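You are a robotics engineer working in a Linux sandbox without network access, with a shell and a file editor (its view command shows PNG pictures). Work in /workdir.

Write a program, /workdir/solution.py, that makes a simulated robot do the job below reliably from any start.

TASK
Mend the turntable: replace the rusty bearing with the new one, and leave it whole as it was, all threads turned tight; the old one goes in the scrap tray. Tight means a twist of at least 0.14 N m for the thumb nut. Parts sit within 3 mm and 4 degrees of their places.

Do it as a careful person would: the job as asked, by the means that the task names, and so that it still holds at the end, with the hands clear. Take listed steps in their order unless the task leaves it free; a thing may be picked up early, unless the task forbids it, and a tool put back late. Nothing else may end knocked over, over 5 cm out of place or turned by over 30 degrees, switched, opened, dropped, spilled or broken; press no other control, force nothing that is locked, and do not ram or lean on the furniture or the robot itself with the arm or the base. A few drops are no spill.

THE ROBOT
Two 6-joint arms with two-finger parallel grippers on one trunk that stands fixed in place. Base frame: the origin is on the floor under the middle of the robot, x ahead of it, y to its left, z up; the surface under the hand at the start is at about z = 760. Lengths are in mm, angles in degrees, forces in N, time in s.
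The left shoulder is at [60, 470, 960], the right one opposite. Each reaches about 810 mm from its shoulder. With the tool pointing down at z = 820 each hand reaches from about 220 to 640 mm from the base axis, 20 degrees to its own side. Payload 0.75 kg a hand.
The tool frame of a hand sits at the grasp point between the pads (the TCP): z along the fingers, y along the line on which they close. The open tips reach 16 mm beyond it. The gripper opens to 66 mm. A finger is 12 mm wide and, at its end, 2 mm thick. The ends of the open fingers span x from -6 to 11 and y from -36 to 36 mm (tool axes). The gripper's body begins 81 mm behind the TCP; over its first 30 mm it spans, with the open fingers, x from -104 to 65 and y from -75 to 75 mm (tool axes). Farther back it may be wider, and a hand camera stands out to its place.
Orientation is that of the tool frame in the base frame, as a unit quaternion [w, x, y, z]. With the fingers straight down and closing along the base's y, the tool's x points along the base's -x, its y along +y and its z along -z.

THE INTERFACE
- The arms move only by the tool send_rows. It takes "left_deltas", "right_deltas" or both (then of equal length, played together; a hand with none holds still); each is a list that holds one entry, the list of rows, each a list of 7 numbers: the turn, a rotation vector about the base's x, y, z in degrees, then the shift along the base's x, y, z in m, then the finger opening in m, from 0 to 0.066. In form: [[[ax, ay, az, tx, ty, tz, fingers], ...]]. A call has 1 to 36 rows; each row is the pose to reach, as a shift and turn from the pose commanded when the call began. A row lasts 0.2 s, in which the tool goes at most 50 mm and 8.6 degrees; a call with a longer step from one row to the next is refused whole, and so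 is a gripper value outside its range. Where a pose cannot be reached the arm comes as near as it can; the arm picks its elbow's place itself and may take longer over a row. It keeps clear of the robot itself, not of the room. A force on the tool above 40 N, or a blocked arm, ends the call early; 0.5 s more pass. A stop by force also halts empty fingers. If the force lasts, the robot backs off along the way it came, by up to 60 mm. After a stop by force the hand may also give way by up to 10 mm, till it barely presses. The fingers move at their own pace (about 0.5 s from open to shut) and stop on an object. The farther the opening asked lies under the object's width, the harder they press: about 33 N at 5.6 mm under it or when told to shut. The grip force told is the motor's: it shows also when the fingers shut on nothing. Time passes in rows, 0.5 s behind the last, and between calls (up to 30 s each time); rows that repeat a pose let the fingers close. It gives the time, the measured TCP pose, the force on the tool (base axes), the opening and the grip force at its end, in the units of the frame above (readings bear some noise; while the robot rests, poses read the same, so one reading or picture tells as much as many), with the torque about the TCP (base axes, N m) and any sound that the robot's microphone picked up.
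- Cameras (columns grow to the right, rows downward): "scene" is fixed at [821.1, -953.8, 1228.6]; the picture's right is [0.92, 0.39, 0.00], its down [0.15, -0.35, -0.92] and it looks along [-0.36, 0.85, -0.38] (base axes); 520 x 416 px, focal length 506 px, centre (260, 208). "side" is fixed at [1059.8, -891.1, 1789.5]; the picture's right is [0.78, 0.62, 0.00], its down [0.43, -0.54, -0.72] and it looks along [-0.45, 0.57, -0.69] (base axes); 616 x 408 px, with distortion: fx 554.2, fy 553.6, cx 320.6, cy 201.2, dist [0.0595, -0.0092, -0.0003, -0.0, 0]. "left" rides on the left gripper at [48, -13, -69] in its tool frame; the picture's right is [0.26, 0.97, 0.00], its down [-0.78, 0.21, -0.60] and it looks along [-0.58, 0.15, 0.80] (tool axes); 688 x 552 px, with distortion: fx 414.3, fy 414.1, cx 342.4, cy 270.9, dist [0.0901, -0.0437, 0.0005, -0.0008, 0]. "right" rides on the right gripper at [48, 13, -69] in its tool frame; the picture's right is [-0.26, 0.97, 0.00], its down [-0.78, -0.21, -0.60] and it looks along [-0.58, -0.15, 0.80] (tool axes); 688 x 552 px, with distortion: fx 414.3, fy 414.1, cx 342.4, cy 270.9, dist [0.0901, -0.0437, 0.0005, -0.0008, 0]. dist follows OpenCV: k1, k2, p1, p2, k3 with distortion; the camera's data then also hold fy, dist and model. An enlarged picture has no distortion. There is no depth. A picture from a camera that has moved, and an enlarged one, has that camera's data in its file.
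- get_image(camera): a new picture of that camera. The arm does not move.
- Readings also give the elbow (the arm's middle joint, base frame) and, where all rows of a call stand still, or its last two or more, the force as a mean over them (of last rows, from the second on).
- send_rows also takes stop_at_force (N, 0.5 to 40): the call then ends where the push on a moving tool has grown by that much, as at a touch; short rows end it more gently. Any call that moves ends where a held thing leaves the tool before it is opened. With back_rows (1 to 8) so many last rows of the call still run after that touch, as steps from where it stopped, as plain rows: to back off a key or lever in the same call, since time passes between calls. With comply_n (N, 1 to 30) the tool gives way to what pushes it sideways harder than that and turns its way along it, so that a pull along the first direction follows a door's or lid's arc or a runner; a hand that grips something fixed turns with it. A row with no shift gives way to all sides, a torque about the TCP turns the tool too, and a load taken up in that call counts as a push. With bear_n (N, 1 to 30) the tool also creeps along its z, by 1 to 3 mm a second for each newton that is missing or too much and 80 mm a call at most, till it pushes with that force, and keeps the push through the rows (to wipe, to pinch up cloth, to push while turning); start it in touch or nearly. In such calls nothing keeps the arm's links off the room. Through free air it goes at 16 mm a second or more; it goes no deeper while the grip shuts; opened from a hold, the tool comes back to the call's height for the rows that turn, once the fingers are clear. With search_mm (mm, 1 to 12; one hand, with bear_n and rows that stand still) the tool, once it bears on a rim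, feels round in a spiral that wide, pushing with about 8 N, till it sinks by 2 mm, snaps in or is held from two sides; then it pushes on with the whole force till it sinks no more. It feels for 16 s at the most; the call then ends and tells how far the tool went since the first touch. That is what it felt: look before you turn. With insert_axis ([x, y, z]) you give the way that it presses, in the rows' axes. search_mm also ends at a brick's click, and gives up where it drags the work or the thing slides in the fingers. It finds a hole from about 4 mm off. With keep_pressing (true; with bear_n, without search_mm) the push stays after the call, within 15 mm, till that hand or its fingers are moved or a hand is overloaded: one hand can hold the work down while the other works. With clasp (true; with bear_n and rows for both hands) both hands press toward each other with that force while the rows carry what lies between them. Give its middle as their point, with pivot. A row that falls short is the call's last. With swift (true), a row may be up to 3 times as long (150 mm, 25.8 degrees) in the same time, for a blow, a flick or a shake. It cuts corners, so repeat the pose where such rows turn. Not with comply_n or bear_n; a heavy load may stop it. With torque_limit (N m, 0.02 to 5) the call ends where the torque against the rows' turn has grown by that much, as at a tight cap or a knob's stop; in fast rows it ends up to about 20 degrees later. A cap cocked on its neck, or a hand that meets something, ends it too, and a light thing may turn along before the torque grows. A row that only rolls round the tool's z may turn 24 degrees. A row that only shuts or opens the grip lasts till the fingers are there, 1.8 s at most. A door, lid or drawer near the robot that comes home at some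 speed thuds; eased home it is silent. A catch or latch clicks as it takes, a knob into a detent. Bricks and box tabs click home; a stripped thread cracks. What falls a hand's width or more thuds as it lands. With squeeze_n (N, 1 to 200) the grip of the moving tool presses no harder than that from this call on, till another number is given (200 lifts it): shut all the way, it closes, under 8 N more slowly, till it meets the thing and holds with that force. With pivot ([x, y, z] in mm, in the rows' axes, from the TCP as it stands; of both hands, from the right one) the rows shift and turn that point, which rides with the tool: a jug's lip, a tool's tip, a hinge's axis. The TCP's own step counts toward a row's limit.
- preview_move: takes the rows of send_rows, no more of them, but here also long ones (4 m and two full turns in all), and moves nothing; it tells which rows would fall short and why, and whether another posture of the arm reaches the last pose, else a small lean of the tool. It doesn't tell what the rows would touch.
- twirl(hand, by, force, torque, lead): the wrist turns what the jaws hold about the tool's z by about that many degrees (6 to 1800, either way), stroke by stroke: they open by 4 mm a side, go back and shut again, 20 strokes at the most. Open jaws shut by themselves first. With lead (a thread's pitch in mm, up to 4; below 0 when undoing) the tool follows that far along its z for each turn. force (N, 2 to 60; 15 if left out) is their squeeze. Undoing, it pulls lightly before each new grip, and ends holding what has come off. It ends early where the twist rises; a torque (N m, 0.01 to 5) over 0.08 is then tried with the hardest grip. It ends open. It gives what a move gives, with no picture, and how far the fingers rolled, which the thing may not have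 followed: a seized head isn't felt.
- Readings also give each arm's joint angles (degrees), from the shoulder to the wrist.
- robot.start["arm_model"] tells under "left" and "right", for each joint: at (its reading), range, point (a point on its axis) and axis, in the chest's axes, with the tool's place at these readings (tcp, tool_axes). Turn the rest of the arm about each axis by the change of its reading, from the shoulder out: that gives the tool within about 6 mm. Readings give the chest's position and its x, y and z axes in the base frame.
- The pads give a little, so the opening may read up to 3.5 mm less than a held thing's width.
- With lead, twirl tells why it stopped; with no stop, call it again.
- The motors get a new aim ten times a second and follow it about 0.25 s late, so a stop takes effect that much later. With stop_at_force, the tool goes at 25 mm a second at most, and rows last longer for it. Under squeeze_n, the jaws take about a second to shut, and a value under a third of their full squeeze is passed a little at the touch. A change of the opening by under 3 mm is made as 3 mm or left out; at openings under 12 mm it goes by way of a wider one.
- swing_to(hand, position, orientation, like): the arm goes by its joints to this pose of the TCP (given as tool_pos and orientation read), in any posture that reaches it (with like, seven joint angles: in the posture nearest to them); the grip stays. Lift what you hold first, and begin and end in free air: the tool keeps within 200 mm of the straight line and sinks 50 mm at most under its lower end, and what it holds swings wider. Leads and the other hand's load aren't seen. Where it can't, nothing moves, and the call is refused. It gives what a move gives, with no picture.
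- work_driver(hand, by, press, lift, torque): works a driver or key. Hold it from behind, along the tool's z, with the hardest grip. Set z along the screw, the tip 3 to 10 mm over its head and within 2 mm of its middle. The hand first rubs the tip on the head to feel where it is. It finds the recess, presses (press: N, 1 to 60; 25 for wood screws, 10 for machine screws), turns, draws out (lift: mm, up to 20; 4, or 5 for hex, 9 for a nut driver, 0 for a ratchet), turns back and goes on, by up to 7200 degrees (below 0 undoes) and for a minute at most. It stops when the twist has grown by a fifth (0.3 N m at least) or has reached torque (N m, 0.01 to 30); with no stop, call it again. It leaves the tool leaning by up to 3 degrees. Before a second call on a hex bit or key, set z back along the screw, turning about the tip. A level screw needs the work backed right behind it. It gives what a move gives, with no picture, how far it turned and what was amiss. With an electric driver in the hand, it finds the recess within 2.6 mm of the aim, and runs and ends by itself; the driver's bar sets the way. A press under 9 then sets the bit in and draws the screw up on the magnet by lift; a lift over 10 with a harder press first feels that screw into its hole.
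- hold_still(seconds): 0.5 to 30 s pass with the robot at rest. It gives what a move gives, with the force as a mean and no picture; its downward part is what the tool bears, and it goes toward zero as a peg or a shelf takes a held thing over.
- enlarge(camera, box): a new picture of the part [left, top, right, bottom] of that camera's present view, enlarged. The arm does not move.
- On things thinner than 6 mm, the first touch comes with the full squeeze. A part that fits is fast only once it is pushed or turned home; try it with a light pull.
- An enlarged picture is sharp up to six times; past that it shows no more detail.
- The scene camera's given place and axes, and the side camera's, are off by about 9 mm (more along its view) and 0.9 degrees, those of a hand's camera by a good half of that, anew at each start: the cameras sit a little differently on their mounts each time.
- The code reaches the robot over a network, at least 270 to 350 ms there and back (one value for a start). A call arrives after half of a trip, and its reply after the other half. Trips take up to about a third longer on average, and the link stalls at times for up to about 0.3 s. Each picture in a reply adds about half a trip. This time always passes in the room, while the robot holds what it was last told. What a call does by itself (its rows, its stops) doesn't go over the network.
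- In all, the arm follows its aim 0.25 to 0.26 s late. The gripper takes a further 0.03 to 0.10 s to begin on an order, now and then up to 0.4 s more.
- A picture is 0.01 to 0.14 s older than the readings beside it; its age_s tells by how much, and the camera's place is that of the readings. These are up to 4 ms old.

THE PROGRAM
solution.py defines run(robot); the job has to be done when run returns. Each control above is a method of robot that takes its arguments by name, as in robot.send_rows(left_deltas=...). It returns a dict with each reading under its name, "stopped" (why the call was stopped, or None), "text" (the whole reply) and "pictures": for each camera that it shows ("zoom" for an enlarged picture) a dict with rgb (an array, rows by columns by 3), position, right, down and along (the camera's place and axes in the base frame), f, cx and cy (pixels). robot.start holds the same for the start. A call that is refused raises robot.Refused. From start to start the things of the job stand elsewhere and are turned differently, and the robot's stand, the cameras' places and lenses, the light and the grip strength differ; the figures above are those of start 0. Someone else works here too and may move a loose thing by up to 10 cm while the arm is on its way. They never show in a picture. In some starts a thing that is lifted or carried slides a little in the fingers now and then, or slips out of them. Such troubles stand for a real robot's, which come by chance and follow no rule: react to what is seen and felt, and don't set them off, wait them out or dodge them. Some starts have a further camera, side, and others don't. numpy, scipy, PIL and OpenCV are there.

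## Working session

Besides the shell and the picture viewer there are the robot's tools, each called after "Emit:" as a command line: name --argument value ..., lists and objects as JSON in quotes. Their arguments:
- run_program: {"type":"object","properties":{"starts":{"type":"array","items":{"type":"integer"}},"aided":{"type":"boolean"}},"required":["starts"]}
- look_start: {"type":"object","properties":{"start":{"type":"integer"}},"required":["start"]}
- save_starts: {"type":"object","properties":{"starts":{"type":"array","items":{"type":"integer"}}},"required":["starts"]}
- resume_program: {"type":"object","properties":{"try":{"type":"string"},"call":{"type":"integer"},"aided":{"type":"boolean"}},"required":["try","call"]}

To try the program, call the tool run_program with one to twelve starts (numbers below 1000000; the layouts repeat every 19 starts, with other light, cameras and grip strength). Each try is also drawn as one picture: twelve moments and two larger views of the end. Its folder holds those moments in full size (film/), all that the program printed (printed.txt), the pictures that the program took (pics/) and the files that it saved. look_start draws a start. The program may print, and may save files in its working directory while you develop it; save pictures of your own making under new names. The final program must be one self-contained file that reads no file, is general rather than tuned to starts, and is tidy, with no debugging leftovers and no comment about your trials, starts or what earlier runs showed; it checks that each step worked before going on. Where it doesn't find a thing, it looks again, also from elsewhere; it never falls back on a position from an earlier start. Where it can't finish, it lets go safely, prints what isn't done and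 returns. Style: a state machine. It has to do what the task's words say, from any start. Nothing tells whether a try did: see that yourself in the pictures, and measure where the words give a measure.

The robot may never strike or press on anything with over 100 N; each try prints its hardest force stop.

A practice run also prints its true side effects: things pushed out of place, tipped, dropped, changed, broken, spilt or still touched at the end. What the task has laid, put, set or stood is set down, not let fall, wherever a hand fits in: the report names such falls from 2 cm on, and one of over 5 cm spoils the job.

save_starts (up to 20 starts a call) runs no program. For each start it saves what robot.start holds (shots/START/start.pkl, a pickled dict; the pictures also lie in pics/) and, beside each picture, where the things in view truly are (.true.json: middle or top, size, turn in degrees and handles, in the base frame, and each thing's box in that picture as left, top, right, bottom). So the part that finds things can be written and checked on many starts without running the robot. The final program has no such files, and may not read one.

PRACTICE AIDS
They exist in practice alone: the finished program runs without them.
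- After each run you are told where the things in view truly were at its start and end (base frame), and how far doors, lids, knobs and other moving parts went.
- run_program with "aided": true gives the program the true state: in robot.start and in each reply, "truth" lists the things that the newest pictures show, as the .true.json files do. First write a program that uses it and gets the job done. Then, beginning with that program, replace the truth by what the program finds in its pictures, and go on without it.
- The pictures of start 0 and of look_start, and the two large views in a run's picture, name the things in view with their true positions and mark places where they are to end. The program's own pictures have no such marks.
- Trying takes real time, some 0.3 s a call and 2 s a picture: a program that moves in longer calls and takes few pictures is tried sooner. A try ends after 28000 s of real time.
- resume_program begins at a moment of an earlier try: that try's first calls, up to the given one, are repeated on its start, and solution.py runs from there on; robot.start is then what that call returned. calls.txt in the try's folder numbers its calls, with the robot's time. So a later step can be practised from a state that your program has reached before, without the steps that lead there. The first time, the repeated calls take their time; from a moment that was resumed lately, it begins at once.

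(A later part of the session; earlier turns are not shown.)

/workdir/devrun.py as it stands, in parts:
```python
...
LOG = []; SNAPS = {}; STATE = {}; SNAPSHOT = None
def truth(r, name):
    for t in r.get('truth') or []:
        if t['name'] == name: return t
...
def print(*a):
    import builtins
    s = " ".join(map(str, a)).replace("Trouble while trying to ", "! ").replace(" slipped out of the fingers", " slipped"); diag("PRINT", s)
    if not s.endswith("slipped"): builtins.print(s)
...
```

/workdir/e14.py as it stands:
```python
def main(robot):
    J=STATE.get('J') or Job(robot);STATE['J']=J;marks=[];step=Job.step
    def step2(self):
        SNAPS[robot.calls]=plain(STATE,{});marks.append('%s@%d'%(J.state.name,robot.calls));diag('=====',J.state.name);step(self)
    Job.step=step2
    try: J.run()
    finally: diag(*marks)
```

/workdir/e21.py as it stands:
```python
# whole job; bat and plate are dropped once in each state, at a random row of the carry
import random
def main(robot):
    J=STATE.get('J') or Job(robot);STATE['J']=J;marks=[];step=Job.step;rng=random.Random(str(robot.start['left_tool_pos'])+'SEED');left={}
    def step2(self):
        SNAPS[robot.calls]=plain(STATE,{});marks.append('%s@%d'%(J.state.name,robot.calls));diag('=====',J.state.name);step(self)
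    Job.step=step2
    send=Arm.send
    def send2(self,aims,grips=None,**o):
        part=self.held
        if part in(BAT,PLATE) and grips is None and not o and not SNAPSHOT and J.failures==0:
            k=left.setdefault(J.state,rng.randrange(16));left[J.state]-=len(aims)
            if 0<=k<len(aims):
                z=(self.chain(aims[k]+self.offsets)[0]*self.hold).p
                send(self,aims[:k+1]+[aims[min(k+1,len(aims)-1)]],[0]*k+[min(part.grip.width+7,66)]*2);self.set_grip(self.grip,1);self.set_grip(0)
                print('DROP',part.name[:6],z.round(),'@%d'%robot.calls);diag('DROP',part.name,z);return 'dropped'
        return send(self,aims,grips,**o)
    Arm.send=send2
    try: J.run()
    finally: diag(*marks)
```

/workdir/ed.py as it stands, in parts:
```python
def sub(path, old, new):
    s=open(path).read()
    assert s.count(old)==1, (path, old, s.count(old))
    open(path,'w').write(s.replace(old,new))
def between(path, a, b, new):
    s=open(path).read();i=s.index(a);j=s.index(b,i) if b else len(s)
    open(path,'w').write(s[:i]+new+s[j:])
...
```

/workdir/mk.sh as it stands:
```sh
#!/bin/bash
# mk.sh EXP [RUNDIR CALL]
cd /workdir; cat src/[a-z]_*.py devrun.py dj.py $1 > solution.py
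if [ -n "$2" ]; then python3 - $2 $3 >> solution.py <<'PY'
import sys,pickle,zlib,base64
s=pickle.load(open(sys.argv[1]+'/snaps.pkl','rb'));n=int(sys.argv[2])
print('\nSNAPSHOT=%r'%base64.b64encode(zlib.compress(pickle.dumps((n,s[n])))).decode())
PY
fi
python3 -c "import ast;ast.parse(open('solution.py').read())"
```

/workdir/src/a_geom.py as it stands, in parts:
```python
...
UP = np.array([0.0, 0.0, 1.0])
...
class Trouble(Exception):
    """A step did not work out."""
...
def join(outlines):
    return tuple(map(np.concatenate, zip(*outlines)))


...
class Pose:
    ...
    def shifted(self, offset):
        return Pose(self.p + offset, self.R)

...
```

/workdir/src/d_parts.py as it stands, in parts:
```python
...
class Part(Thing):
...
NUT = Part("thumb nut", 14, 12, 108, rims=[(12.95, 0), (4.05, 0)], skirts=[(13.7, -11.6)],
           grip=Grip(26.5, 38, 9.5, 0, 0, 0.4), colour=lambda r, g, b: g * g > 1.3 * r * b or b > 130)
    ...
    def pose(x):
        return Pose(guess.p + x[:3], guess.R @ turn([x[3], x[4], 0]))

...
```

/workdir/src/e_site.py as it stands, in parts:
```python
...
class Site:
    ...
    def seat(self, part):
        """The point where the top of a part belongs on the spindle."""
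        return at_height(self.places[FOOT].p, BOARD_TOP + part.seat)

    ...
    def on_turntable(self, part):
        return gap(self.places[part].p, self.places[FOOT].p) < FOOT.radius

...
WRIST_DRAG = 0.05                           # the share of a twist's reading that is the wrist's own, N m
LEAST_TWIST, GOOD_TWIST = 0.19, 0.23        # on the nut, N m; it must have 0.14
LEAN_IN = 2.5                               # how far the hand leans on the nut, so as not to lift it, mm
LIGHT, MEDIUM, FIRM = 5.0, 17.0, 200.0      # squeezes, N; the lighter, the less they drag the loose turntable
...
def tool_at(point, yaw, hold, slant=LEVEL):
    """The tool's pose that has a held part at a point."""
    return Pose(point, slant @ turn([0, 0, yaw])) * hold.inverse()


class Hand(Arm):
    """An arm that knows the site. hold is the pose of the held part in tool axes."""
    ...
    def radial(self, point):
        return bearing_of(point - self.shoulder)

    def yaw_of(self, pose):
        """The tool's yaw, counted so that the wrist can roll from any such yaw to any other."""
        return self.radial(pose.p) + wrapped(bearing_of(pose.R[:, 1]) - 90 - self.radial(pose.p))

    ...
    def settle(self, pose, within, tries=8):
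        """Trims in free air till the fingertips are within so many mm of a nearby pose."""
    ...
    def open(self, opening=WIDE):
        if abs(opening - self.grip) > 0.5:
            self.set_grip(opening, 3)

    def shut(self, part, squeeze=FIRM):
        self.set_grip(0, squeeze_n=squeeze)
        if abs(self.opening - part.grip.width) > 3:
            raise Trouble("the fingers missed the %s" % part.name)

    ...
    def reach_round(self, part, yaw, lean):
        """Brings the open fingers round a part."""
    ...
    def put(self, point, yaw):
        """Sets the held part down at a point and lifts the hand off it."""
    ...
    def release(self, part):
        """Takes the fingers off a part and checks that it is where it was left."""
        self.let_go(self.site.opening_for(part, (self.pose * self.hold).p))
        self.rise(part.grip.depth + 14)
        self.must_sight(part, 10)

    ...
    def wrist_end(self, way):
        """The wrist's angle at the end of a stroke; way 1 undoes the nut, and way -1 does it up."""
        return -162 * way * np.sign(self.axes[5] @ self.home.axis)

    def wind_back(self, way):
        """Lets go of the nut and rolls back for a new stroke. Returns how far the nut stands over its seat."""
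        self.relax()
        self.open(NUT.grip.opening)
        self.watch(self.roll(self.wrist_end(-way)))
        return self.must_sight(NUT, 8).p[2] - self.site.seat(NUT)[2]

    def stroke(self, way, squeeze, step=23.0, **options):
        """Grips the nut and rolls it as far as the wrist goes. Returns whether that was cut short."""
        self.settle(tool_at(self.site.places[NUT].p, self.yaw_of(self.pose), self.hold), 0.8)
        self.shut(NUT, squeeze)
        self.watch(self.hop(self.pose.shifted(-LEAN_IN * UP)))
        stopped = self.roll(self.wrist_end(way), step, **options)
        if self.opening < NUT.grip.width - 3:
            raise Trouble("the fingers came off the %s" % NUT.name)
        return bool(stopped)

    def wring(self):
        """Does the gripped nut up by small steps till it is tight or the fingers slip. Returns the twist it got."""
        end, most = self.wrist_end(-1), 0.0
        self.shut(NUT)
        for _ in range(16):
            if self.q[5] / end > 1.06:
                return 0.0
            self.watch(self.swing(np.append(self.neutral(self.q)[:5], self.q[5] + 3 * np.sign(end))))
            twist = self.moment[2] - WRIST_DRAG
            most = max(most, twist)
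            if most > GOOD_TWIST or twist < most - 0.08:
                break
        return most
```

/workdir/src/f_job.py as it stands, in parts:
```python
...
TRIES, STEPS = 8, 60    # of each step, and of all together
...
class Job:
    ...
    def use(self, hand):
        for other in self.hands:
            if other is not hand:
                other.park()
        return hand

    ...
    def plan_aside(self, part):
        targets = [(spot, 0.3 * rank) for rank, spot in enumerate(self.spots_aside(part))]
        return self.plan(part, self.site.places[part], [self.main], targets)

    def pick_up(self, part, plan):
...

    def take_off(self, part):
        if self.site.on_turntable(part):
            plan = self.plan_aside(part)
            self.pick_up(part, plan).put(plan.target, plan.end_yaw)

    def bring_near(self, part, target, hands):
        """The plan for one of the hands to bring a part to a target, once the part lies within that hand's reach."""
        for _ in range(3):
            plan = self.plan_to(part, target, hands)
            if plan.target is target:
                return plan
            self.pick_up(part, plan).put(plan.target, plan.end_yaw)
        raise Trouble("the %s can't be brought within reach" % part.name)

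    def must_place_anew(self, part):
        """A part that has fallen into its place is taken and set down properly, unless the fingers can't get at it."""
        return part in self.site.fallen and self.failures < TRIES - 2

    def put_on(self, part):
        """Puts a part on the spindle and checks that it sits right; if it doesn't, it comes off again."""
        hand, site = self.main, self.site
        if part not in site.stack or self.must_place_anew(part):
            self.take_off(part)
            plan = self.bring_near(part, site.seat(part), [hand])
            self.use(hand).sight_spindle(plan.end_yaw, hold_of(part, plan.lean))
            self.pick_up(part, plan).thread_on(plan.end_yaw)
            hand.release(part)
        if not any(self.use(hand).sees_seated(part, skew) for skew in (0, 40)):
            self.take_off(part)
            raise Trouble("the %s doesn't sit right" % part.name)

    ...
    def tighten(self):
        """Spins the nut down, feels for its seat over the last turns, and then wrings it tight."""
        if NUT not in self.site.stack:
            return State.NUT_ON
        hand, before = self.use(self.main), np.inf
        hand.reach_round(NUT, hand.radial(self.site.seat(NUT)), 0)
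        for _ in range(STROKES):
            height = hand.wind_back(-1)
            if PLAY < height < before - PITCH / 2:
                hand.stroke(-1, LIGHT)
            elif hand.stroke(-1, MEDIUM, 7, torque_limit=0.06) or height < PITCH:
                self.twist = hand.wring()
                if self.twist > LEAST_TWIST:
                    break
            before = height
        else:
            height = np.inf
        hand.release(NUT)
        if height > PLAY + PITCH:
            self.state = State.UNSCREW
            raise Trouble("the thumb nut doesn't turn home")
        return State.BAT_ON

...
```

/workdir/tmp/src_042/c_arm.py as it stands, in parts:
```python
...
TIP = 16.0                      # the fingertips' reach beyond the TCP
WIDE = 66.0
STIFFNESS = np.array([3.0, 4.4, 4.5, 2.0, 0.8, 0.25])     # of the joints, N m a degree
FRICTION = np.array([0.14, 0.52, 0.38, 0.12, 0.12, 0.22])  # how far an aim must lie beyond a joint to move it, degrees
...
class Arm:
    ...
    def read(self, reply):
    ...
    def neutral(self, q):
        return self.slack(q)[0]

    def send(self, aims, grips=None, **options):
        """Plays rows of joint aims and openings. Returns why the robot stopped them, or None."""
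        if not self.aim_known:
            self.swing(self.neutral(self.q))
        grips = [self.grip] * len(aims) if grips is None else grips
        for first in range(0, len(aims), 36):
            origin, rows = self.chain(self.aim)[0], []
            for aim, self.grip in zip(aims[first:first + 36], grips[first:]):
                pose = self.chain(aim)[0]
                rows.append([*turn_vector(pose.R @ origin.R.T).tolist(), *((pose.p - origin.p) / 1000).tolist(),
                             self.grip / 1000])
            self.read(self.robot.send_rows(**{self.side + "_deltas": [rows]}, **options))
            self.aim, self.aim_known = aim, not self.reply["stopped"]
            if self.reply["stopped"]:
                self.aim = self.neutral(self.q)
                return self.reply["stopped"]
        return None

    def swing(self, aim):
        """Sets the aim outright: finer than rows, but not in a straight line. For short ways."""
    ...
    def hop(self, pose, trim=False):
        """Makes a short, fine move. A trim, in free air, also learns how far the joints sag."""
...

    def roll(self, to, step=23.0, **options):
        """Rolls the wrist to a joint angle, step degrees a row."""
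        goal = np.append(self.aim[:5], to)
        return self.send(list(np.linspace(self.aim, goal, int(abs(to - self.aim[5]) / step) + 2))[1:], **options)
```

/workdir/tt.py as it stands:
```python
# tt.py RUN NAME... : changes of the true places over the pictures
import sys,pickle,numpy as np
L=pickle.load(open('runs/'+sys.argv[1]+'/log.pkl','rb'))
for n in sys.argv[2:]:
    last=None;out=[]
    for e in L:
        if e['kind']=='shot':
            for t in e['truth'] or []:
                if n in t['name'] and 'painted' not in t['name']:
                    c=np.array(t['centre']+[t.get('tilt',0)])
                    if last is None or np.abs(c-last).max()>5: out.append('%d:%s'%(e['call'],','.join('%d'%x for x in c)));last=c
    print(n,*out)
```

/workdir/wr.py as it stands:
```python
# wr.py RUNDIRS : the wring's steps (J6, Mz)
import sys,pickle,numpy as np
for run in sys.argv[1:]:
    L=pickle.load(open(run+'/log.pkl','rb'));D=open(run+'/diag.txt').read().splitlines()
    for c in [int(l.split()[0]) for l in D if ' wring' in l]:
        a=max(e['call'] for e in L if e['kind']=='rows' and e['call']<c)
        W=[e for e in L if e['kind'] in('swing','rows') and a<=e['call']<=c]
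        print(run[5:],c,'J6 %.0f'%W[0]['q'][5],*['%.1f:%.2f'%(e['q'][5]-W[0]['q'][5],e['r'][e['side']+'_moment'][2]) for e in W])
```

```bash
cd /workdir && cat > tmp/edit7.py <<'EOF'
from ed import *
between(C, '''    def roll(self''', None, '''    def roll(self, to, rows=15, **options):
        """Rolls the wrist to a joint angle."""
        return self.send(list(np.linspace(self.aim, np.append(self.aim[:5], to), rows + 1))[1:], **options)
''')
sub(C, '''        for first in range(0, len(aims), 36):''', '''        for first in range(0, len(aims), ROWS):''')
sub(C, '''aims[first:first + 36]''', '''aims[first:first + ROWS]''')
sub(C, '''WIDE = 66.0
''', '''WIDE = 66.0                     # the fingers' widest opening
ROWS = 36                       # in one call, at the most
''')
sub(E, '''    def stroke(self, way, squeeze, step=23.0, **options):''', '''    def stroke(self, way, squeeze, **options):''')
sub(E, '''self.roll(self.wrist_end(way), step, **options)''', '''self.roll(self.wrist_end(way), **options)''')
sub(F, '''hand.stroke(-1, MEDIUM, 7, torque_limit=0.06)''', '''hand.stroke(-1, MEDIUM, rows=ROWS, torque_limit=0.06)''')
sub(E, '''        end, most = self.wrist_end(-1), 0.0
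''', '''        end, readings, most = self.wrist_end(-1), [0.0, 0.0], 0.0
''')
sub(E, '''            twist = self.moment[2] - WRIST_DRAG
            most = max(most, twist)
            if most > GOOD_TWIST or twist < most - 0.08:
''', '''            readings.append(self.moment[2] - WRIST_DRAG)
            twist = np.mean(readings[-3:])
            most = max(most, twist)
            if most > GOOD_TWIST or twist < most - 0.05:
''')
between(F, '''    def take_off(self''', '''    def bring_near(''', '''    def must_place_anew(self, part):
        """A part that has fallen is taken and set down properly, unless the fingers can't get at it."""
        return part in self.site.fallen and self.failures < TRIES - 2

    def move_aside(self, part):
        plan = self.plan_aside(part)
        self.pick_up(part, plan).put(plan.target, plan.end_yaw)

    def take_off(self, part):
        if self.site.on_turntable(part) or self.must_place_anew(part):
            self.move_aside(part)

''')
s=open(F).read();i=s.rindex('    def must_place_anew');j=s.index('    def put_on(');open(F,'w').write(s[:i]+s[j:])
sub(F, '''            self.take_off(part)
            plan = self.bring_near(''', '''            if site.on_turntable(part):
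                self.move_aside(part)
            plan = self.bring_near(''')
sub(F, '''            self.take_off(part)
            raise Trouble("the %s doesn't sit right"''', '''            self.move_aside(part)
            raise Trouble("the %s doesn't sit right"''')
EOF
PYTHONPATH=. python3 tmp/edit7.py; grep -c "def must_place_anew" src/f_job.py; awk 'length>120{print FILENAME":"FNR": "length}' src/*.py
cat > e22.py <<'EOF'
# cycles of tighten / measure the breakaway / loosen; first the breakaway as found, if the snapshot is at UNSCREW
def main(robot):
    J=STATE['J'];h=J.use(J.main)
    def foot():
        t=truth(robot.shot,'turntable foot');return '(%d %d %d)'%(*t['centre'][:2],t['yaw'])
    out=[];st=Hand.stroke;wr=Hand.wring;wb=Hand.wind_back
    def st2(s,way,sq,*a,**k):
        r=st(s,way,sq,*a,**k);out.append('!%d'%s.q[5]) if r else None;return r
    def wr2(s):
        n=len(LOG);r=wr(s);out.append('W '+' '.join('%d'%(100*e['r']['left_moment'][2]) for e in LOG[n:] if e['kind']=='swing'));return r
    def wb2(s,way):
        r=wb(s,way);out.append(foot()) if foot()!=wb2.last else None;wb2.last=foot();return r
    wb2.last=''
    Hand.stroke,Hand.wring,Hand.wind_back=st2,wr2,wb2
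    for n in range(9):
        h.reach_round(NUT,h.radial(J.site.seat(NUT)),0);h.wind_back(1)
        h.settle(tool_at(J.site.places[NUT].p,h.yaw_of(h.pose),h.hold),0.8);h.shut(NUT);h.hop(h.pose.shifted(-LEAN_IN*UP));m=[];q0=h.q[5]
        for k in range(16):
            h.swing(np.append(h.neutral(h.q)[:5],h.q[5]+(2.4 if k<12 else 3)));m.append(-h.moment[2])
        out.append('| B '+' '.join('%d'%(100*x) for x in m)+' /%d'%(h.q[5]-q0))
        print(' '.join(out));out.clear()
        if n==8: break
        h.wind_back(1);h.stroke(1,FIRM);h.wind_back(1);h.roll(h.wrist_end(1)-40*(n+1));h.stroke(1,LIGHT);h.release(NUT)
        try: J.tighten()
        except Trouble as t: out.append(str(t))
EOF
grep -o "UNSCREW@[0-9]*" runs/042_start75/diag.txt; ./mk.sh e22.py runs/042_start75 79
```

```text
1
UNSCREW@79
```

Emit:
resume_program --try "042_start75" --call 79 --aided true

```text
start 75: the program ran to its end; ended at 1328 s after 774 calls; force stops 0; side effects: whirler nut is still touched; picture: runs/045_start75/film.png
truly, at the start (base frame, mm): turntable foot middle [388.0, 110.0, 824.0], turned -68.0 degrees; new bearing middle [362.0, -85.0, 776.0], turned 141.0 degrees; turntable plate middle [388.0, 110.0, 843.0], turned -68.0 degrees; wooden bat middle [388.0, 110.0, 867.0], turned -68.0 degrees; thumb nut middle [388.0, 110.0, 872.0], turned -68.0 degrees; rusty bearing middle [388.0, 110.0, 816.0], turned -68.0 degrees; whirler scrap top [482.0, -65.0, 774.0], turned -88.0 degrees; repair board middle [413.0, 158.0, 778.0], turned -88.0 degrees; scrap tray middle [482.0, -65.0, 783.0], turned -88.0 degrees; painted plate middle [699.0, 82.0, 771.0], turned -90.0 degrees; phone middle [659.0, 383.0, 765.0], turned -126.0 degrees
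truly, at the end (base frame, mm): turntable foot middle [389.0, 108.0, 824.0], turned -67.0 degrees; new bearing middle [362.0, -86.0, 776.0], turned 141.0 degrees; turntable plate middle [389.0, 107.0, 843.0], turned -68.0 degrees; wooden bat middle [455.0, 378.0, 806.0], turned -68.0 degrees; thumb nut middle [389.0, 108.0, 872.0], turned -49.0 degrees; rusty bearing middle [389.0, 107.0, 816.0], turned -67.0 degrees; whirler scrap top [483.0, -65.0, 774.0], turned -88.0 degrees; repair board middle [413.0, 157.0, 778.0], turned -88.0 degrees; scrap tray middle [483.0, -65.0, 783.0], turned -88.0 degrees; painted plate middle [699.0, 82.0, 771.0], turned -90.0 degrees; turntable leaflet middle [386.0, -430.0, 893.0], turned -87.0 degrees; phone middle [659.0, 383.0, 765.0], turned -126.0 degrees; palette middle [799.0, 242.0, 766.0], turned -52.0 degrees
(388 110 -68) | B 26 27 25 23 25 24 23 25 23 23 23 25 18 18 16 13 /20
!119 W 1 26 25 27 26 25 25 39 | B 26 27 25 25 26 25 24 22 25 21 19 18 19 14 14 14 /22
(389 110 -68) !85 W 4 24 28 26 28 33 (388 110 -68) | B 13 10 14 21 28 23 27 28 28 28 27 25 24 14 15 13 /24
(388 110 -67) (388 110 -68) !38 W -2 17 17 19 21 27 25 24 32 27 33 | B 23 21 28 26 30 27 27 27 26 22 23 22 22 15 15 17 /21
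(388 110 -67) (389 109 -67) !3 W -3 21 22 25 27 25 28 30 41 (389 109 -68) | B 23 21 24 25 25 25 24 24 25 22 22 21 19 22 11 14 /20
(389 109 -67) !-23 W -2 19 22 22 25 27 27 27 31 | B 4 17 23 26 28 28 23 26 21 21 24 21 21 17 15 8 /22
(389 108 -67) !-87 W -2 28 25 27 28 28 28 | B 12 22 28 28 25 25 25 28 28 20 20 23 15 12 16 10 /23
!-117 W 1 21 25 27 28 27 26 33 | B 11 26 23 25 27 25 24 25 22 21 20 16 20 15 15 15 /23
!-153 W -2 19 20 20 28 24 24 25 25 26 25 !159 W -2 28 30 25 22 25 13 | B 20 20 27 27 25 24 24 24 24 21 22 20 19 18 17 16 /22
```

```bash
cd /workdir && grep -c heard runs/045_start75/diag.txt; cat > e23.py <<'EOF'
# twist against the nut's true angle
def main(robot):
    J=STATE['J'];h=J.use(J.main)
    def yaws():
        robot.get_image(camera=h.side);return [truth(robot.shot,n)['yaw'] for n in('thumb nut','turntable foot')]
    h.reach_round(NUT,h.radial(J.site.seat(NUT)),0);h.roll(0)
    h.settle(tool_at(J.site.places[NUT].p,h.yaw_of(h.pose),h.hold),0.8);h.shut(NUT);h.hop(h.pose.shifted(-LEAN_IN*UP));q0=h.q[5];y0=yaws()
    for way,n in((1,22),(-1,30),(1,22)):
        out=[]
        for k in range(n):
            h.swing(np.append(h.neutral(h.q)[:5],h.q[5]+3*way));y=yaws();out.append('%.0f/%d:%d'%(h.q[5]-q0,y[0]-y0[0],100*h.moment[2]))
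        print(way,*out,'foot',y[1]-y0[1],'w',h.opening)
    h.release(NUT)
EOF
./mk.sh e23.py runs/042_start75 79
```

```text
0
```

Emit:
resume_program --try "042_start75" --call 79 --aided true

```text
start 75: the program ran to its end; ended at 245 s after 166 calls; force stops 0; side effects: none; picture: runs/046_start75/film.png
truly, at the start (base frame, mm): turntable foot middle [388.0, 110.0, 824.0], turned -68.0 degrees; new bearing middle [362.0, -85.0, 776.0], turned 141.0 degrees; turntable plate middle [388.0, 110.0, 843.0], turned -68.0 degrees; wooden bat middle [388.0, 110.0, 867.0], turned -68.0 degrees; thumb nut middle [388.0, 110.0, 872.0], turned -68.0 degrees; rusty bearing middle [388.0, 110.0, 816.0], turned -68.0 degrees; whirler scrap top [482.0, -65.0, 774.0], turned -88.0 degrees; repair board middle [413.0, 158.0, 778.0], turned -88.0 degrees; scrap tray middle [482.0, -65.0, 783.0], turned -88.0 degrees; painted plate middle [699.0, 82.0, 771.0], turned -90.0 degrees; phone middle [659.0, 383.0, 765.0], turned -126.0 degrees
truly, at the end (base frame, mm): turntable foot middle [388.0, 110.0, 824.0], turned -68.0 degrees; new bearing middle [362.0, -85.0, 776.0], turned 141.0 degrees; turntable plate middle [389.0, 110.0, 843.0], turned -68.0 degrees; wooden bat middle [455.0, 379.0, 806.0], turned -68.0 degrees; thumb nut middle [388.0, 110.0, 872.0], turned -30.0 degrees; rusty bearing middle [388.0, 110.0, 816.0], turned -68.0 degrees; whirler scrap top [482.0, -65.0, 774.0], turned -88.0 degrees; repair board middle [413.0, 157.0, 778.0], turned -88.0 degrees; scrap tray middle [482.0, -65.0, 783.0], turned -88.0 degrees; painted plate middle [699.0, 82.0, 771.0], turned -90.0 degrees; turntable leaflet middle [386.0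, -430.0, 893.0], turned -87.0 degrees; phone middle [659.0, 383.0, 765.0], turned -126.0 degrees
1 2/2:-26 4/4:-28 5/6:-28 7/7:-25 9/9:-19 11/10:-20 13/12:-17 15/14:-18 17/16:-13 19/18:-12 21/20:-10 23/23:-5 26/25:-6 28/28:-3 30/30:-5 33/32:-3 35/35:-1 38/37:-1 40/40:-5 42/42:-4 45/45:-1 47/47:-4 foot 0.0 w 26.8
-1 45/45:3 42/42:5 40/40:7 37/37:1 35/35:4 32/32:5 29/29:6 27/26:8 24/24:8 22/22:15 19/20:13 17/17:17 15/16:18 13/16:15 11/16:9 9/16:18 7/14:23 5/12:20 3/11:26 1/9:23 -1/8:24 -3/6:30 -5/5:26 -6/3:27 -8/1:27 -10/0:26 -11/0:54 -12/0:56 -13/0:59 -14/0:60 foot 0.0 w 26.4
1 -12/0:-19 -10/0:-24 -8/1:-26 -7/2:-27 -5/3:-24 -3/5:-26 -2/6:-23 -0/8:-24 1/9:-22 3/12:-20 5/13:-20 7/15:-14 9/17:-16 11/19:-16 13/21:-13 16/24:-9 18/26:-7 20/29:-7 23/31:-8 25/33:-4 28/36:-6 30/38:-7 foot 0.0 w 26.1
```

```bash
cd /workdir && grep -c heard runs/046_start75/diag.txt; ./mk.sh e14.py; rm -rf tmp/src_047; cp -r src tmp/src_047
```

```text
0
```

Emit:
run_program --starts '[92,93,94,95,96,97,98,99,101,102,103,104]' --aided true

```text
start 92: the program ran to its end; ended at 800 s after 549 calls; force stops 0; side effects: none; picture: runs/047_start92/film.png
truly, at the start (base frame, mm): turntable foot middle [391.0, 139.0, 824.0], turned -69.0 degrees; new bearing middle [327.0, 17.0, 776.0], turned 32.0 degrees; turntable plate middle [391.0, 139.0, 843.0], turned -69.0 degrees; wooden bat middle [391.0, 139.0, 867.0], turned -69.0 degrees; thumb nut middle [391.0, 139.0, 872.0], turned -69.0 degrees; rusty bearing middle [391.0, 139.0, 816.0], turned -69.0 degrees; whirler scrap top [414.0, -101.0, 774.0], turned -78.0 degrees; scrap tray middle [414.0, -101.0, 783.0], turned -78.0 degrees; repair board middle [419.0, 132.0, 778.0], turned -90.0 degrees;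 turntable leaflet middle [382.0, -424.0, 893.0], turned -89.0 degrees; painted plate middle [699.0, 82.0, 771.0], turned -90.0 degrees
truly, at the end (base frame, mm): turntable foot middle [391.0, 139.0, 824.0], turned -70.0 degrees; new bearing middle [392.0, 138.0, 816.0], turned 31.0 degrees; turntable plate middle [392.0, 139.0, 843.0], turned -69.0 degrees; wooden bat middle [392.0, 138.0, 867.0], turned -70.0 degrees; thumb nut middle [391.0, 139.0, 872.0], turned -32.0 degrees; rusty bearing middle [414.0, -101.0, 780.0], turned 170.0 degrees; whirler scrap top [415.0, -101.0, 774.0], turned -78.0 degrees; turntable leaflet middle [382.0, -424.0, 893.0], turned -89.0 degrees; scrap tray middle [415.0, -101.0, 783.0], turned -78.0 degrees; repair board middle [419.0, 132.0, 778.0], turned -90.0 degrees
The turntable is mended, with a twist of 0.23 N m on its thumb nut.

start 93: the program ran to its end; ended at 813 s after 582 calls; force stops 0; side effects: none; picture: runs/047_start93/film.png
truly, at the start (base frame, mm): turntable foot middle [460.0, 113.0, 824.0], turned -63.0 degrees; new bearing middle [473.0, -48.0, 776.0], turned 171.0 degrees; turntable plate middle [460.0, 113.0, 843.0], turned -63.0 degrees; wooden bat middle [460.0, 113.0, 867.0], turned -63.0 degrees; thumb nut middle [460.0, 113.0, 872.0], turned -63.0 degrees; rusty bearing middle [460.0, 113.0, 816.0], turned -63.0 degrees; whirler scrap top [472.0, -199.0, 774.0], turned 163.0 degrees; scrap tray middle [472.0, -199.0, 783.0], turned 163.0 degrees; repair board middle [508.0, 61.0, 778.0], turned -90.0 degrees
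truly, at the end (base frame, mm): turntable foot middle [460.0, 113.0, 824.0], turned -63.0 degrees; new bearing middle [460.0, 113.0, 816.0], turned 171.0 degrees; turntable plate middle [460.0, 113.0, 843.0], turned -63.0 degrees; wooden bat middle [461.0, 112.0, 867.0], turned -63.0 degrees; thumb nut middle [460.0, 113.0, 872.0], turned -64.0 degrees; rusty bearing middle [473.0, -199.0, 780.0], turned 14.0 degrees; whirler scrap top [472.0, -198.0, 774.0], turned 163.0 degrees; scrap tray middle [472.0, -198.0, 783.0], turned 163.0 degrees
! put the rusty bearing in the scrap tray: the rusty bearing is not where it was
The turntable is mended, with a twist of 0.24 N m on its thumb nut.

start 94: the program ran to its end; ended at 845 s after 591 calls; force stops 0; side effects: none; picture: runs/047_start94/film.png
truly, at the start (base frame, mm): turntable foot middle [388.0, 111.0, 824.0], turned -68.0 degrees; new bearing middle [362.0, -85.0, 776.0], turned 141.0 degrees; turntable plate middle [388.0, 111.0, 843.0], turned -68.0 degrees; wooden bat middle [388.0, 111.0, 867.0], turned -68.0 degrees; thumb nut middle [388.0, 111.0, 872.0], turned -68.0 degrees; rusty bearing middle [388.0, 111.0, 816.0], turned -68.0 degrees; whirler scrap top [482.0, -65.0, 774.0], turned -88.0 degrees; scrap tray middle [482.0, -65.0, 783.0], turned -88.0 degrees; repair board middle [413.0, 158.0, 778.0], turned -88.0 degrees; turntable leaflet middle [386.0, -430.0, 893.0], turned -87.0 degrees; braided cord middle [683.0, -260.0, 766.0]
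truly, at the end (base frame, mm): turntable foot middle [388.0, 110.0, 824.0], turned -68.0 degrees; new bearing middle [389.0, 109.0, 816.0], turned 135.0 degrees; turntable plate middle [389.0, 110.0, 843.0], turned -62.0 degrees; wooden bat middle [388.0, 109.0, 867.0], turned -68.0 degrees; thumb nut middle [388.0, 110.0, 872.0], turned -49.0 degrees; rusty bearing middle [481.0, -65.0, 780.0], turned -69.0 degrees; whirler scrap top [483.0, -64.0, 774.0], turned -88.0 degrees; turntable leaflet middle [386.0, -430.0, 893.0], turned -87.0 degrees; repair board middle [413.0, 157.0, 778.0], turned -88.0 degrees
The turntable is mended, with a twist of 0.24 N m on its thumb nut.

start 95: the program ran to its end; ended at 828 s after 561 calls; force stops 0; side effects: none; picture: runs/047_start95/film.png
truly, at the start (base frame, mm): turntable foot middle [419.0, 77.0, 824.0], turned -111.0 degrees; new bearing middle [366.0, -64.0, 776.0], turned -105.0 degrees; turntable plate middle [419.0, 77.0, 843.0], turned -111.0 degrees; wooden bat middle [419.0, 77.0, 867.0], turned -111.0 degrees; thumb nut middle [419.0, 77.0, 872.0], turned -111.0 degrees; rusty bearing middle [419.0, 77.0, 816.0], turned -111.0 degrees; whirler scrap top [462.0, -91.0, 774.0], turned -92.0 degrees; scrap tray middle [462.0, -91.0, 783.0], turned -92.0 degrees; turntable leaflet middle [379.0, -419.0, 893.0], turned -88.0 degrees; repair board middle [410.0, 136.0, 778.0], turned -92.0 degrees
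truly, at the end (base frame, mm): turntable foot middle [419.0, 76.0, 824.0], turned -111.0 degrees; new bearing middle [419.0, 75.0, 816.0], turned -135.0 degrees; turntable plate middle [419.0, 76.0, 843.0], turned -112.0 degrees; wooden bat middle [419.0, 75.0, 867.0], turned -111.0 degrees; thumb nut middle [419.0, 76.0, 872.0], turned -98.0 degrees; rusty bearing middle [463.0, -90.0, 780.0], turned -110.0 degrees; whirler scrap top [463.0, -90.0, 774.0], turned -92.0 degrees; turntable leaflet middle [379.0, -419.0, 893.0], turned -88.0 degrees; repair board middle [410.0, 136.0, 778.0], turned -92.0 degrees
The turntable is mended, with a twist of 0.24 N m on its thumb nut.

start 96: the program ran to its end; ended at 853 s after 568 calls; force stops 0; side effects: none; picture: runs/047_start96/film.png
truly, at the start (base frame, mm): turntable foot middle [386.0, 135.0, 824.0], turned -58.0 degrees; new bearing middle [362.0, -49.0, 776.0], turned 17.0 degrees; turntable plate middle [386.0, 135.0, 843.0], turned -58.0 degrees; wooden bat middle [386.0, 135.0, 867.0], turned -58.0 degrees; thumb nut middle [386.0, 135.0, 872.0], turned -58.0 degrees; rusty bearing middle [386.0, 135.0, 816.0], turned -58.0 degrees; whirler scrap top [466.0, -79.0, 774.0], turned -89.0 degrees; repair board middle [404.0, 145.0, 778.0], turned -89.0 degrees; scrap tray middle [466.0, -79.0, 783.0], turned -89.0 degrees
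truly, at the end (base frame, mm): turntable foot middle [386.0, 135.0, 824.0], turned -58.0 degrees; new bearing middle [386.0, 134.0, 816.0], turned 0.0 degrees; turntable plate middle [386.0, 134.0, 843.0], turned -61.0 degrees; wooden bat middle [385.0, 134.0, 867.0], turned -58.0 degrees; thumb nut middle [386.0, 135.0, 872.0], turned -98.0 degrees; rusty bearing middle [465.0, -81.0, 780.0], turned -58.0 degrees; whirler scrap top [466.0, -79.0, 774.0], turned -89.0 degrees; turntable leaflet middle [357.0, -445.0, 893.0], turned -90.0 degrees; repair board middle [404.0, 145.0, 778.0], turned -89.0 degrees
! put the plate back: the plate is not where it was
The turntable is mended, with a twist of 0.23 N m on its thumb nut.

start 97: the program ran to its end; ended at 856 s after 592 calls; force stops 0; side effects: none; picture: runs/047_start97/film.png
truly, at the start (base frame, mm): turntable foot middle [398.0, 103.0, 824.0], turned -113.0 degrees; new bearing middle [371.0, -119.0, 776.0], turned 93.0 degrees; turntable plate middle [398.0, 103.0, 843.0], turned -113.0 degrees; wooden bat middle [398.0, 103.0, 867.0], turned -113.0 degrees; thumb nut middle [398.0, 103.0, 872.0], turned -113.0 degrees; rusty bearing middle [398.0, 103.0, 816.0], turned -113.0 degrees; whirler scrap top [464.0, -155.0, 774.0], turned -92.0 degrees; scrap tray middle [464.0, -155.0, 783.0], turned -92.0 degrees; repair board middle [413.0, 72.0, 778.0], turned -92.0 degrees; turntable leaflet middle [391.0, -484.0, 893.0], turned -87.0 degrees
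truly, at the end (base frame, mm): turntable foot middle [398.0, 102.0, 824.0], turned -113.0 degrees; new bearing middle [398.0, 102.0, 816.0], turned 93.0 degrees; turntable plate middle [398.0, 102.0, 843.0], turned -115.0 degrees; wooden bat middle [398.0, 101.0, 867.0], turned -114.0 degrees; thumb nut middle [398.0, 102.0, 872.0], turned -114.0 degrees; rusty bearing middle [466.0, -156.0, 780.0], turned -124.0 degrees; whirler scrap top [465.0, -154.0, 774.0], turned -92.0 degrees; turntable leaflet middle [391.0, -484.0, 893.0], turned -87.0 degrees; scrap tray middle [465.0, -154.0, 783.0], turned -92.0 degrees
The turntable is mended, with a twist of 0.27 N m on its thumb nut.

start 98: the program ran to its end; ended at 885 s after 604 calls; force stops 0; side effects: none; picture: runs/047_start98/film.png
truly, at the start (base frame, mm): turntable foot middle [356.0, 59.0, 824.0], turned -69.0 degrees; new bearing middle [314.0, -217.0, 776.0], turned -10.0 degrees; turntable plate middle [356.0, 59.0, 843.0], turned -69.0 degrees; wooden bat middle [356.0, 59.0, 867.0], turned -69.0 degrees; thumb nut middle [356.0, 59.0, 872.0], turned -69.0 degrees; rusty bearing middle [356.0, 59.0, 816.0], turned -69.0 degrees; whirler scrap top [412.0, -198.0, 774.0], turned -91.0 degrees; scrap tray middle [412.0, -198.0, 783.0], turned -91.0 degrees; repair board middle [354.0, 28.0, 778.0], turned -91.0 degrees; painted plate middle [649.0, -67.0, 771.0], turned -90.0 degrees; turntable leaflet middle [351.0, -530.0, 893.0], turned -93.0 degrees
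truly, at the end (base frame, mm): turntable foot middle [355.0, 60.0, 824.0], turned -69.0 degrees; new bearing middle [355.0, 59.0, 816.0], turned -26.0 degrees; turntable plate middle [355.0, 59.0, 843.0], turned -70.0 degrees; wooden bat middle [355.0, 60.0, 867.0], turned -72.0 degrees; thumb nut middle [355.0, 60.0, 872.0], turned -45.0 degrees; rusty bearing middle [413.0, -198.0, 780.0], turned -118.0 degrees; whirler scrap top [412.0, -197.0, 774.0], turned -91.0 degrees; scrap tray middle [412.0, -197.0, 783.0], turned -91.0 degrees; turntable leaflet middle [351.0, -530.0, 893.0], turned -93.0 degrees; repair board middle [354.0, 28.0, 778.0], turned -91.0 degrees
The turntable is mended, with a twist of 0.30 N m on its thumb nut.

start 99: the program ran to its end; ended at 710 s after 500 calls; force stops 0; side effects: none; picture: runs/047_start99/film.png
truly, at the start (base frame, mm): turntable foot middle [310.0, 62.0, 824.0], turned -96.0 degrees; new bearing middle [445.0, 38.0, 776.0], turned -150.0 degrees; turntable plate middle [310.0, 62.0, 843.0], turned -96.0 degrees; wooden bat middle [310.0, 62.0, 867.0], turned -96.0 degrees; thumb nut middle [310.0, 62.0, 872.0], turned -96.0 degrees; rusty bearing middle [310.0, 62.0, 816.0], turned -96.0 degrees; whirler scrap top [330.0, -117.0, 774.0], turned 1.0 degrees; scrap tray middle [330.0, -117.0, 783.0], turned 1.0 degrees; repair board middle [364.0, 123.0, 778.0], turned -92.0 degrees; turntable leaflet middle [317.0, -464.0, 893.0], turned -90.0 degrees; phone middle [609.0, 333.0, 765.0], turned -126.0 degrees; braided cord middle [633.0, -310.0, 766.0]; painted plate middle [649.0, 33.0, 771.0], turned -90.0 degrees
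truly, at the end (base frame, mm): turntable foot middle [309.0, 63.0, 824.0], turned -98.0 degrees; new bearing middle [308.0, 63.0, 816.0], turned -152.0 degrees; turntable plate middle [309.0, 63.0, 843.0], turned -99.0 degrees; wooden bat middle [309.0, 62.0, 867.0], turned -96.0 degrees; thumb nut middle [309.0, 63.0, 872.0], turned -72.0 degrees; rusty bearing middle [327.0, -122.0, 780.0], turned -96.0 degrees; whirler scrap top [329.0, -117.0, 774.0], turned 1.0 degrees; turntable leaflet middle [317.0, -464.0, 893.0], turned -90.0 degrees; scrap tray middle [329.0, -117.0, 783.0], turned 1.0 degrees; repair board middle [363.0, 123.0, 778.0], turned -92.0 degrees
The turntable is mended, with a twist of 0.26 N m on its thumb nut.

start 101: the program ran to its end; ended at 822 s after 560 calls; force stops 0; side effects: none; picture: runs/047_start101/film.png
truly, at the start (base frame, mm): turntable foot middle [434.0, 106.0, 824.0], turned -99.0 degrees; new bearing middle [339.0, -79.0, 776.0], turned 154.0 degrees; turntable plate middle [434.0, 106.0, 843.0], turned -99.0 degrees; wooden bat middle [434.0, 106.0, 867.0], turned -99.0 degrees; thumb nut middle [434.0, 106.0, 872.0], turned -99.0 degrees; whirler scrap top [478.0, -68.0, 774.0], turned 94.0 degrees; scrap tray middle [478.0, -68.0, 783.0], turned 94.0 degrees; repair board middle [410.0, 36.0, 778.0], turned -93.0 degrees; phone middle [659.0, 283.0, 765.0], turned -126.0 degrees; turntable leaflet middle [375.0, -510.0, 893.0], turned -92.0 degrees; painted plate middle [699.0, -18.0, 771.0], turned -90.0 degrees
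truly, at the end (base frame, mm): turntable foot middle [434.0, 106.0, 824.0], turned -100.0 degrees; new bearing middle [434.0, 106.0, 816.0], turned 169.0 degrees; turntable plate middle [434.0, 106.0, 843.0], turned -93.0 degrees; wooden bat middle [435.0, 105.0, 867.0], turned -102.0 degrees; thumb nut middle [434.0, 106.0, 872.0], turned -49.0 degrees; rusty bearing middle [477.0, -68.0, 780.0], turned -129.0 degrees; whirler scrap top [478.0, -68.0, 774.0], turned 94.0 degrees; turntable leaflet middle [375.0, -510.0, 893.0], turned -92.0 degrees
! put the rusty bearing in the scrap tray: the rusty bearing is not where it was
The turntable is mended, with a twist of 0.25 N m on its thumb nut.

start 102: the program ran to its end; ended at 326 s after 203 calls; force stops 0; side effects: none; picture: runs/047_start102/film.png
truly, at the start (base frame, mm): turntable foot middle [372.0, 39.0, 824.0], turned -84.0 degrees; new bearing middle [494.0, -50.0, 776.0], turned -99.0 degrees; turntable plate middle [372.0, 39.0, 843.0], turned -84.0 degrees; wooden bat middle [372.0, 39.0, 867.0], turned -84.0 degrees; thumb nut middle [372.0, 39.0, 872.0], turned -84.0 degrees; rusty bearing middle [372.0, 39.0, 816.0], turned -84.0 degrees; whirler scrap top [476.0, -158.0, 774.0], turned -90.0 degrees; scrap tray middle [476.0, -158.0, 783.0], turned -90.0 degrees; repair board middle [418.0, 68.0, 778.0], turned -90.0 degrees; phone middle [659.0, 283.0, 765.0], turned -126.0 degrees; painted plate middle [699.0, -18.0, 771.0], turned -90.0 degrees; turntable leaflet middle [385.0, -535.0, 893.0], turned -87.0 degrees
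truly, at the end (base frame, mm): turntable foot middle [372.0, 40.0, 824.0], turned -83.0 degrees; new bearing middle [494.0, -50.0, 776.0], turned -99.0 degrees; turntable plate middle [371.0, 40.0, 843.0], turned -83.0 degrees; wooden bat middle [468.0, 286.0, 806.0], turned -84.0 degrees; thumb nut middle [351.0, 76.0, 862.0], turned 152.0 degrees; rusty bearing middle [372.0, 40.0, 816.0], turned -83.0 degrees; whirler scrap top [476.0, -158.0, 774.0], turned -91.0 degrees; turntable leaflet middle [385.0, -535.0, 893.0], turned -87.0 degrees
! take the thumb nut off: no hand gets at the thumb nut
! take the thumb nut off: no hand gets at the thumb nut
! take the thumb nut off: no hand gets at the thumb nut
! take the thumb nut off: no hand gets at the thumb nut
! take the thumb nut off: no hand gets at the thumb nut
! take the thumb nut off: no hand gets at the thumb nut
! take the thumb nut off: no hand gets at the thumb nut
Not done: take the thumb nut off; take the plate off; put the rusty bearing in the scrap tray; fit the new bearing; put the plate back; put the thumb nut back; tighten the thumb nut; put the bat back; check the work and clear the hands.

start 103: the program ran to its end; ended at 930 s after 676 calls; force stops 0; side effects: none; picture: runs/047_start103/film.png
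truly, at the start (base frame, mm): turntable foot middle [434.0, 73.0, 824.0], turned -108.0 degrees; new bearing middle [374.0, -150.0, 776.0], turned -100.0 degrees; turntable plate middle [434.0, 73.0, 843.0], turned -108.0 degrees; wooden bat middle [434.0, 73.0, 867.0], turned -108.0 degrees; thumb nut middle [434.0, 73.0, 872.0], turned -108.0 degrees; rusty bearing middle [434.0, 73.0, 816.0], turned -108.0 degrees; whirler scrap top [462.0, -177.0, 774.0], turned -90.0 degrees; repair board middle [401.0, 47.0, 778.0], turned -90.0 degrees; scrap tray middle [462.0, -177.0, 783.0], turned -90.0 degrees
truly, at the end (base frame, mm): turntable foot middle [435.0, 71.0, 824.0], turned -108.0 degrees; new bearing middle [435.0, 71.0, 816.0], turned -85.0 degrees; turntable plate middle [435.0, 71.0, 843.0], turned -110.0 degrees; wooden bat middle [435.0, 70.0, 867.0], turned -112.0 degrees; thumb nut middle [435.0, 71.0, 872.0], turned -113.0 degrees; rusty bearing middle [462.0, -177.0, 780.0], turned -123.0 degrees; whirler scrap top [463.0, -178.0, 774.0], turned -90.0 degrees; turntable leaflet middle [374.0, -554.0, 893.0], turned -89.0 degrees; scrap tray middle [463.0, -178.0, 783.0], turned -90.0 degrees
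! put the bat back: the wooden bat doesn't go onto the spindle
The turntable is mended, with a twist of 0.24 N m on its thumb nut.

start 104: the program ran to its end; ended at 819 s after 544 calls; force stops 0; side effects: none; picture: runs/047_start104/film.png
truly, at the start (base frame, mm): turntable foot middle [367.0, 71.0, 824.0], turned -93.0 degrees; new bearing middle [352.0, -70.0, 776.0], turned -5.0 degrees; turntable plate middle [367.0, 71.0, 843.0], turned -93.0 degrees; wooden bat middle [367.0, 71.0, 867.0], turned -93.0 degrees; thumb nut middle [367.0, 71.0, 872.0], turned -93.0 degrees; rusty bearing middle [367.0, 71.0, 816.0], turned -93.0 degrees; whirler scrap top [465.0, -159.0, 774.0], turned -91.0 degrees; repair board middle [409.0, 67.0, 778.0], turned -91.0 degrees; scrap tray middle [465.0, -159.0, 783.0], turned -91.0 degrees; phone middle [659.0, 283.0, 765.0], turned -126.0 degrees; turntable leaflet middle [386.0, -528.0, 893.0], turned -95.0 degrees
truly, at the end (base frame, mm): turntable foot middle [367.0, 71.0, 824.0], turned -93.0 degrees; new bearing middle [367.0, 70.0, 816.0], turned -4.0 degrees; turntable plate middle [367.0, 71.0, 843.0], turned -91.0 degrees; wooden bat middle [368.0, 71.0, 867.0], turned -95.0 degrees; thumb nut middle [367.0, 71.0, 872.0], turned -78.0 degrees; rusty bearing middle [466.0, -160.0, 780.0], turned -78.0 degrees; whirler scrap top [465.0, -159.0, 774.0], turned -91.0 degrees; turntable leaflet middle [386.0, -528.0, 893.0], turned -95.0 degrees; repair board middle [409.0, 67.0, 778.0], turned -91.0 degrees; scrap tray middle [465.0, -159.0, 783.0], turned -91.0 degrees
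The turntable is mended, with a twist of 0.24 N m on its thumb nut.
```

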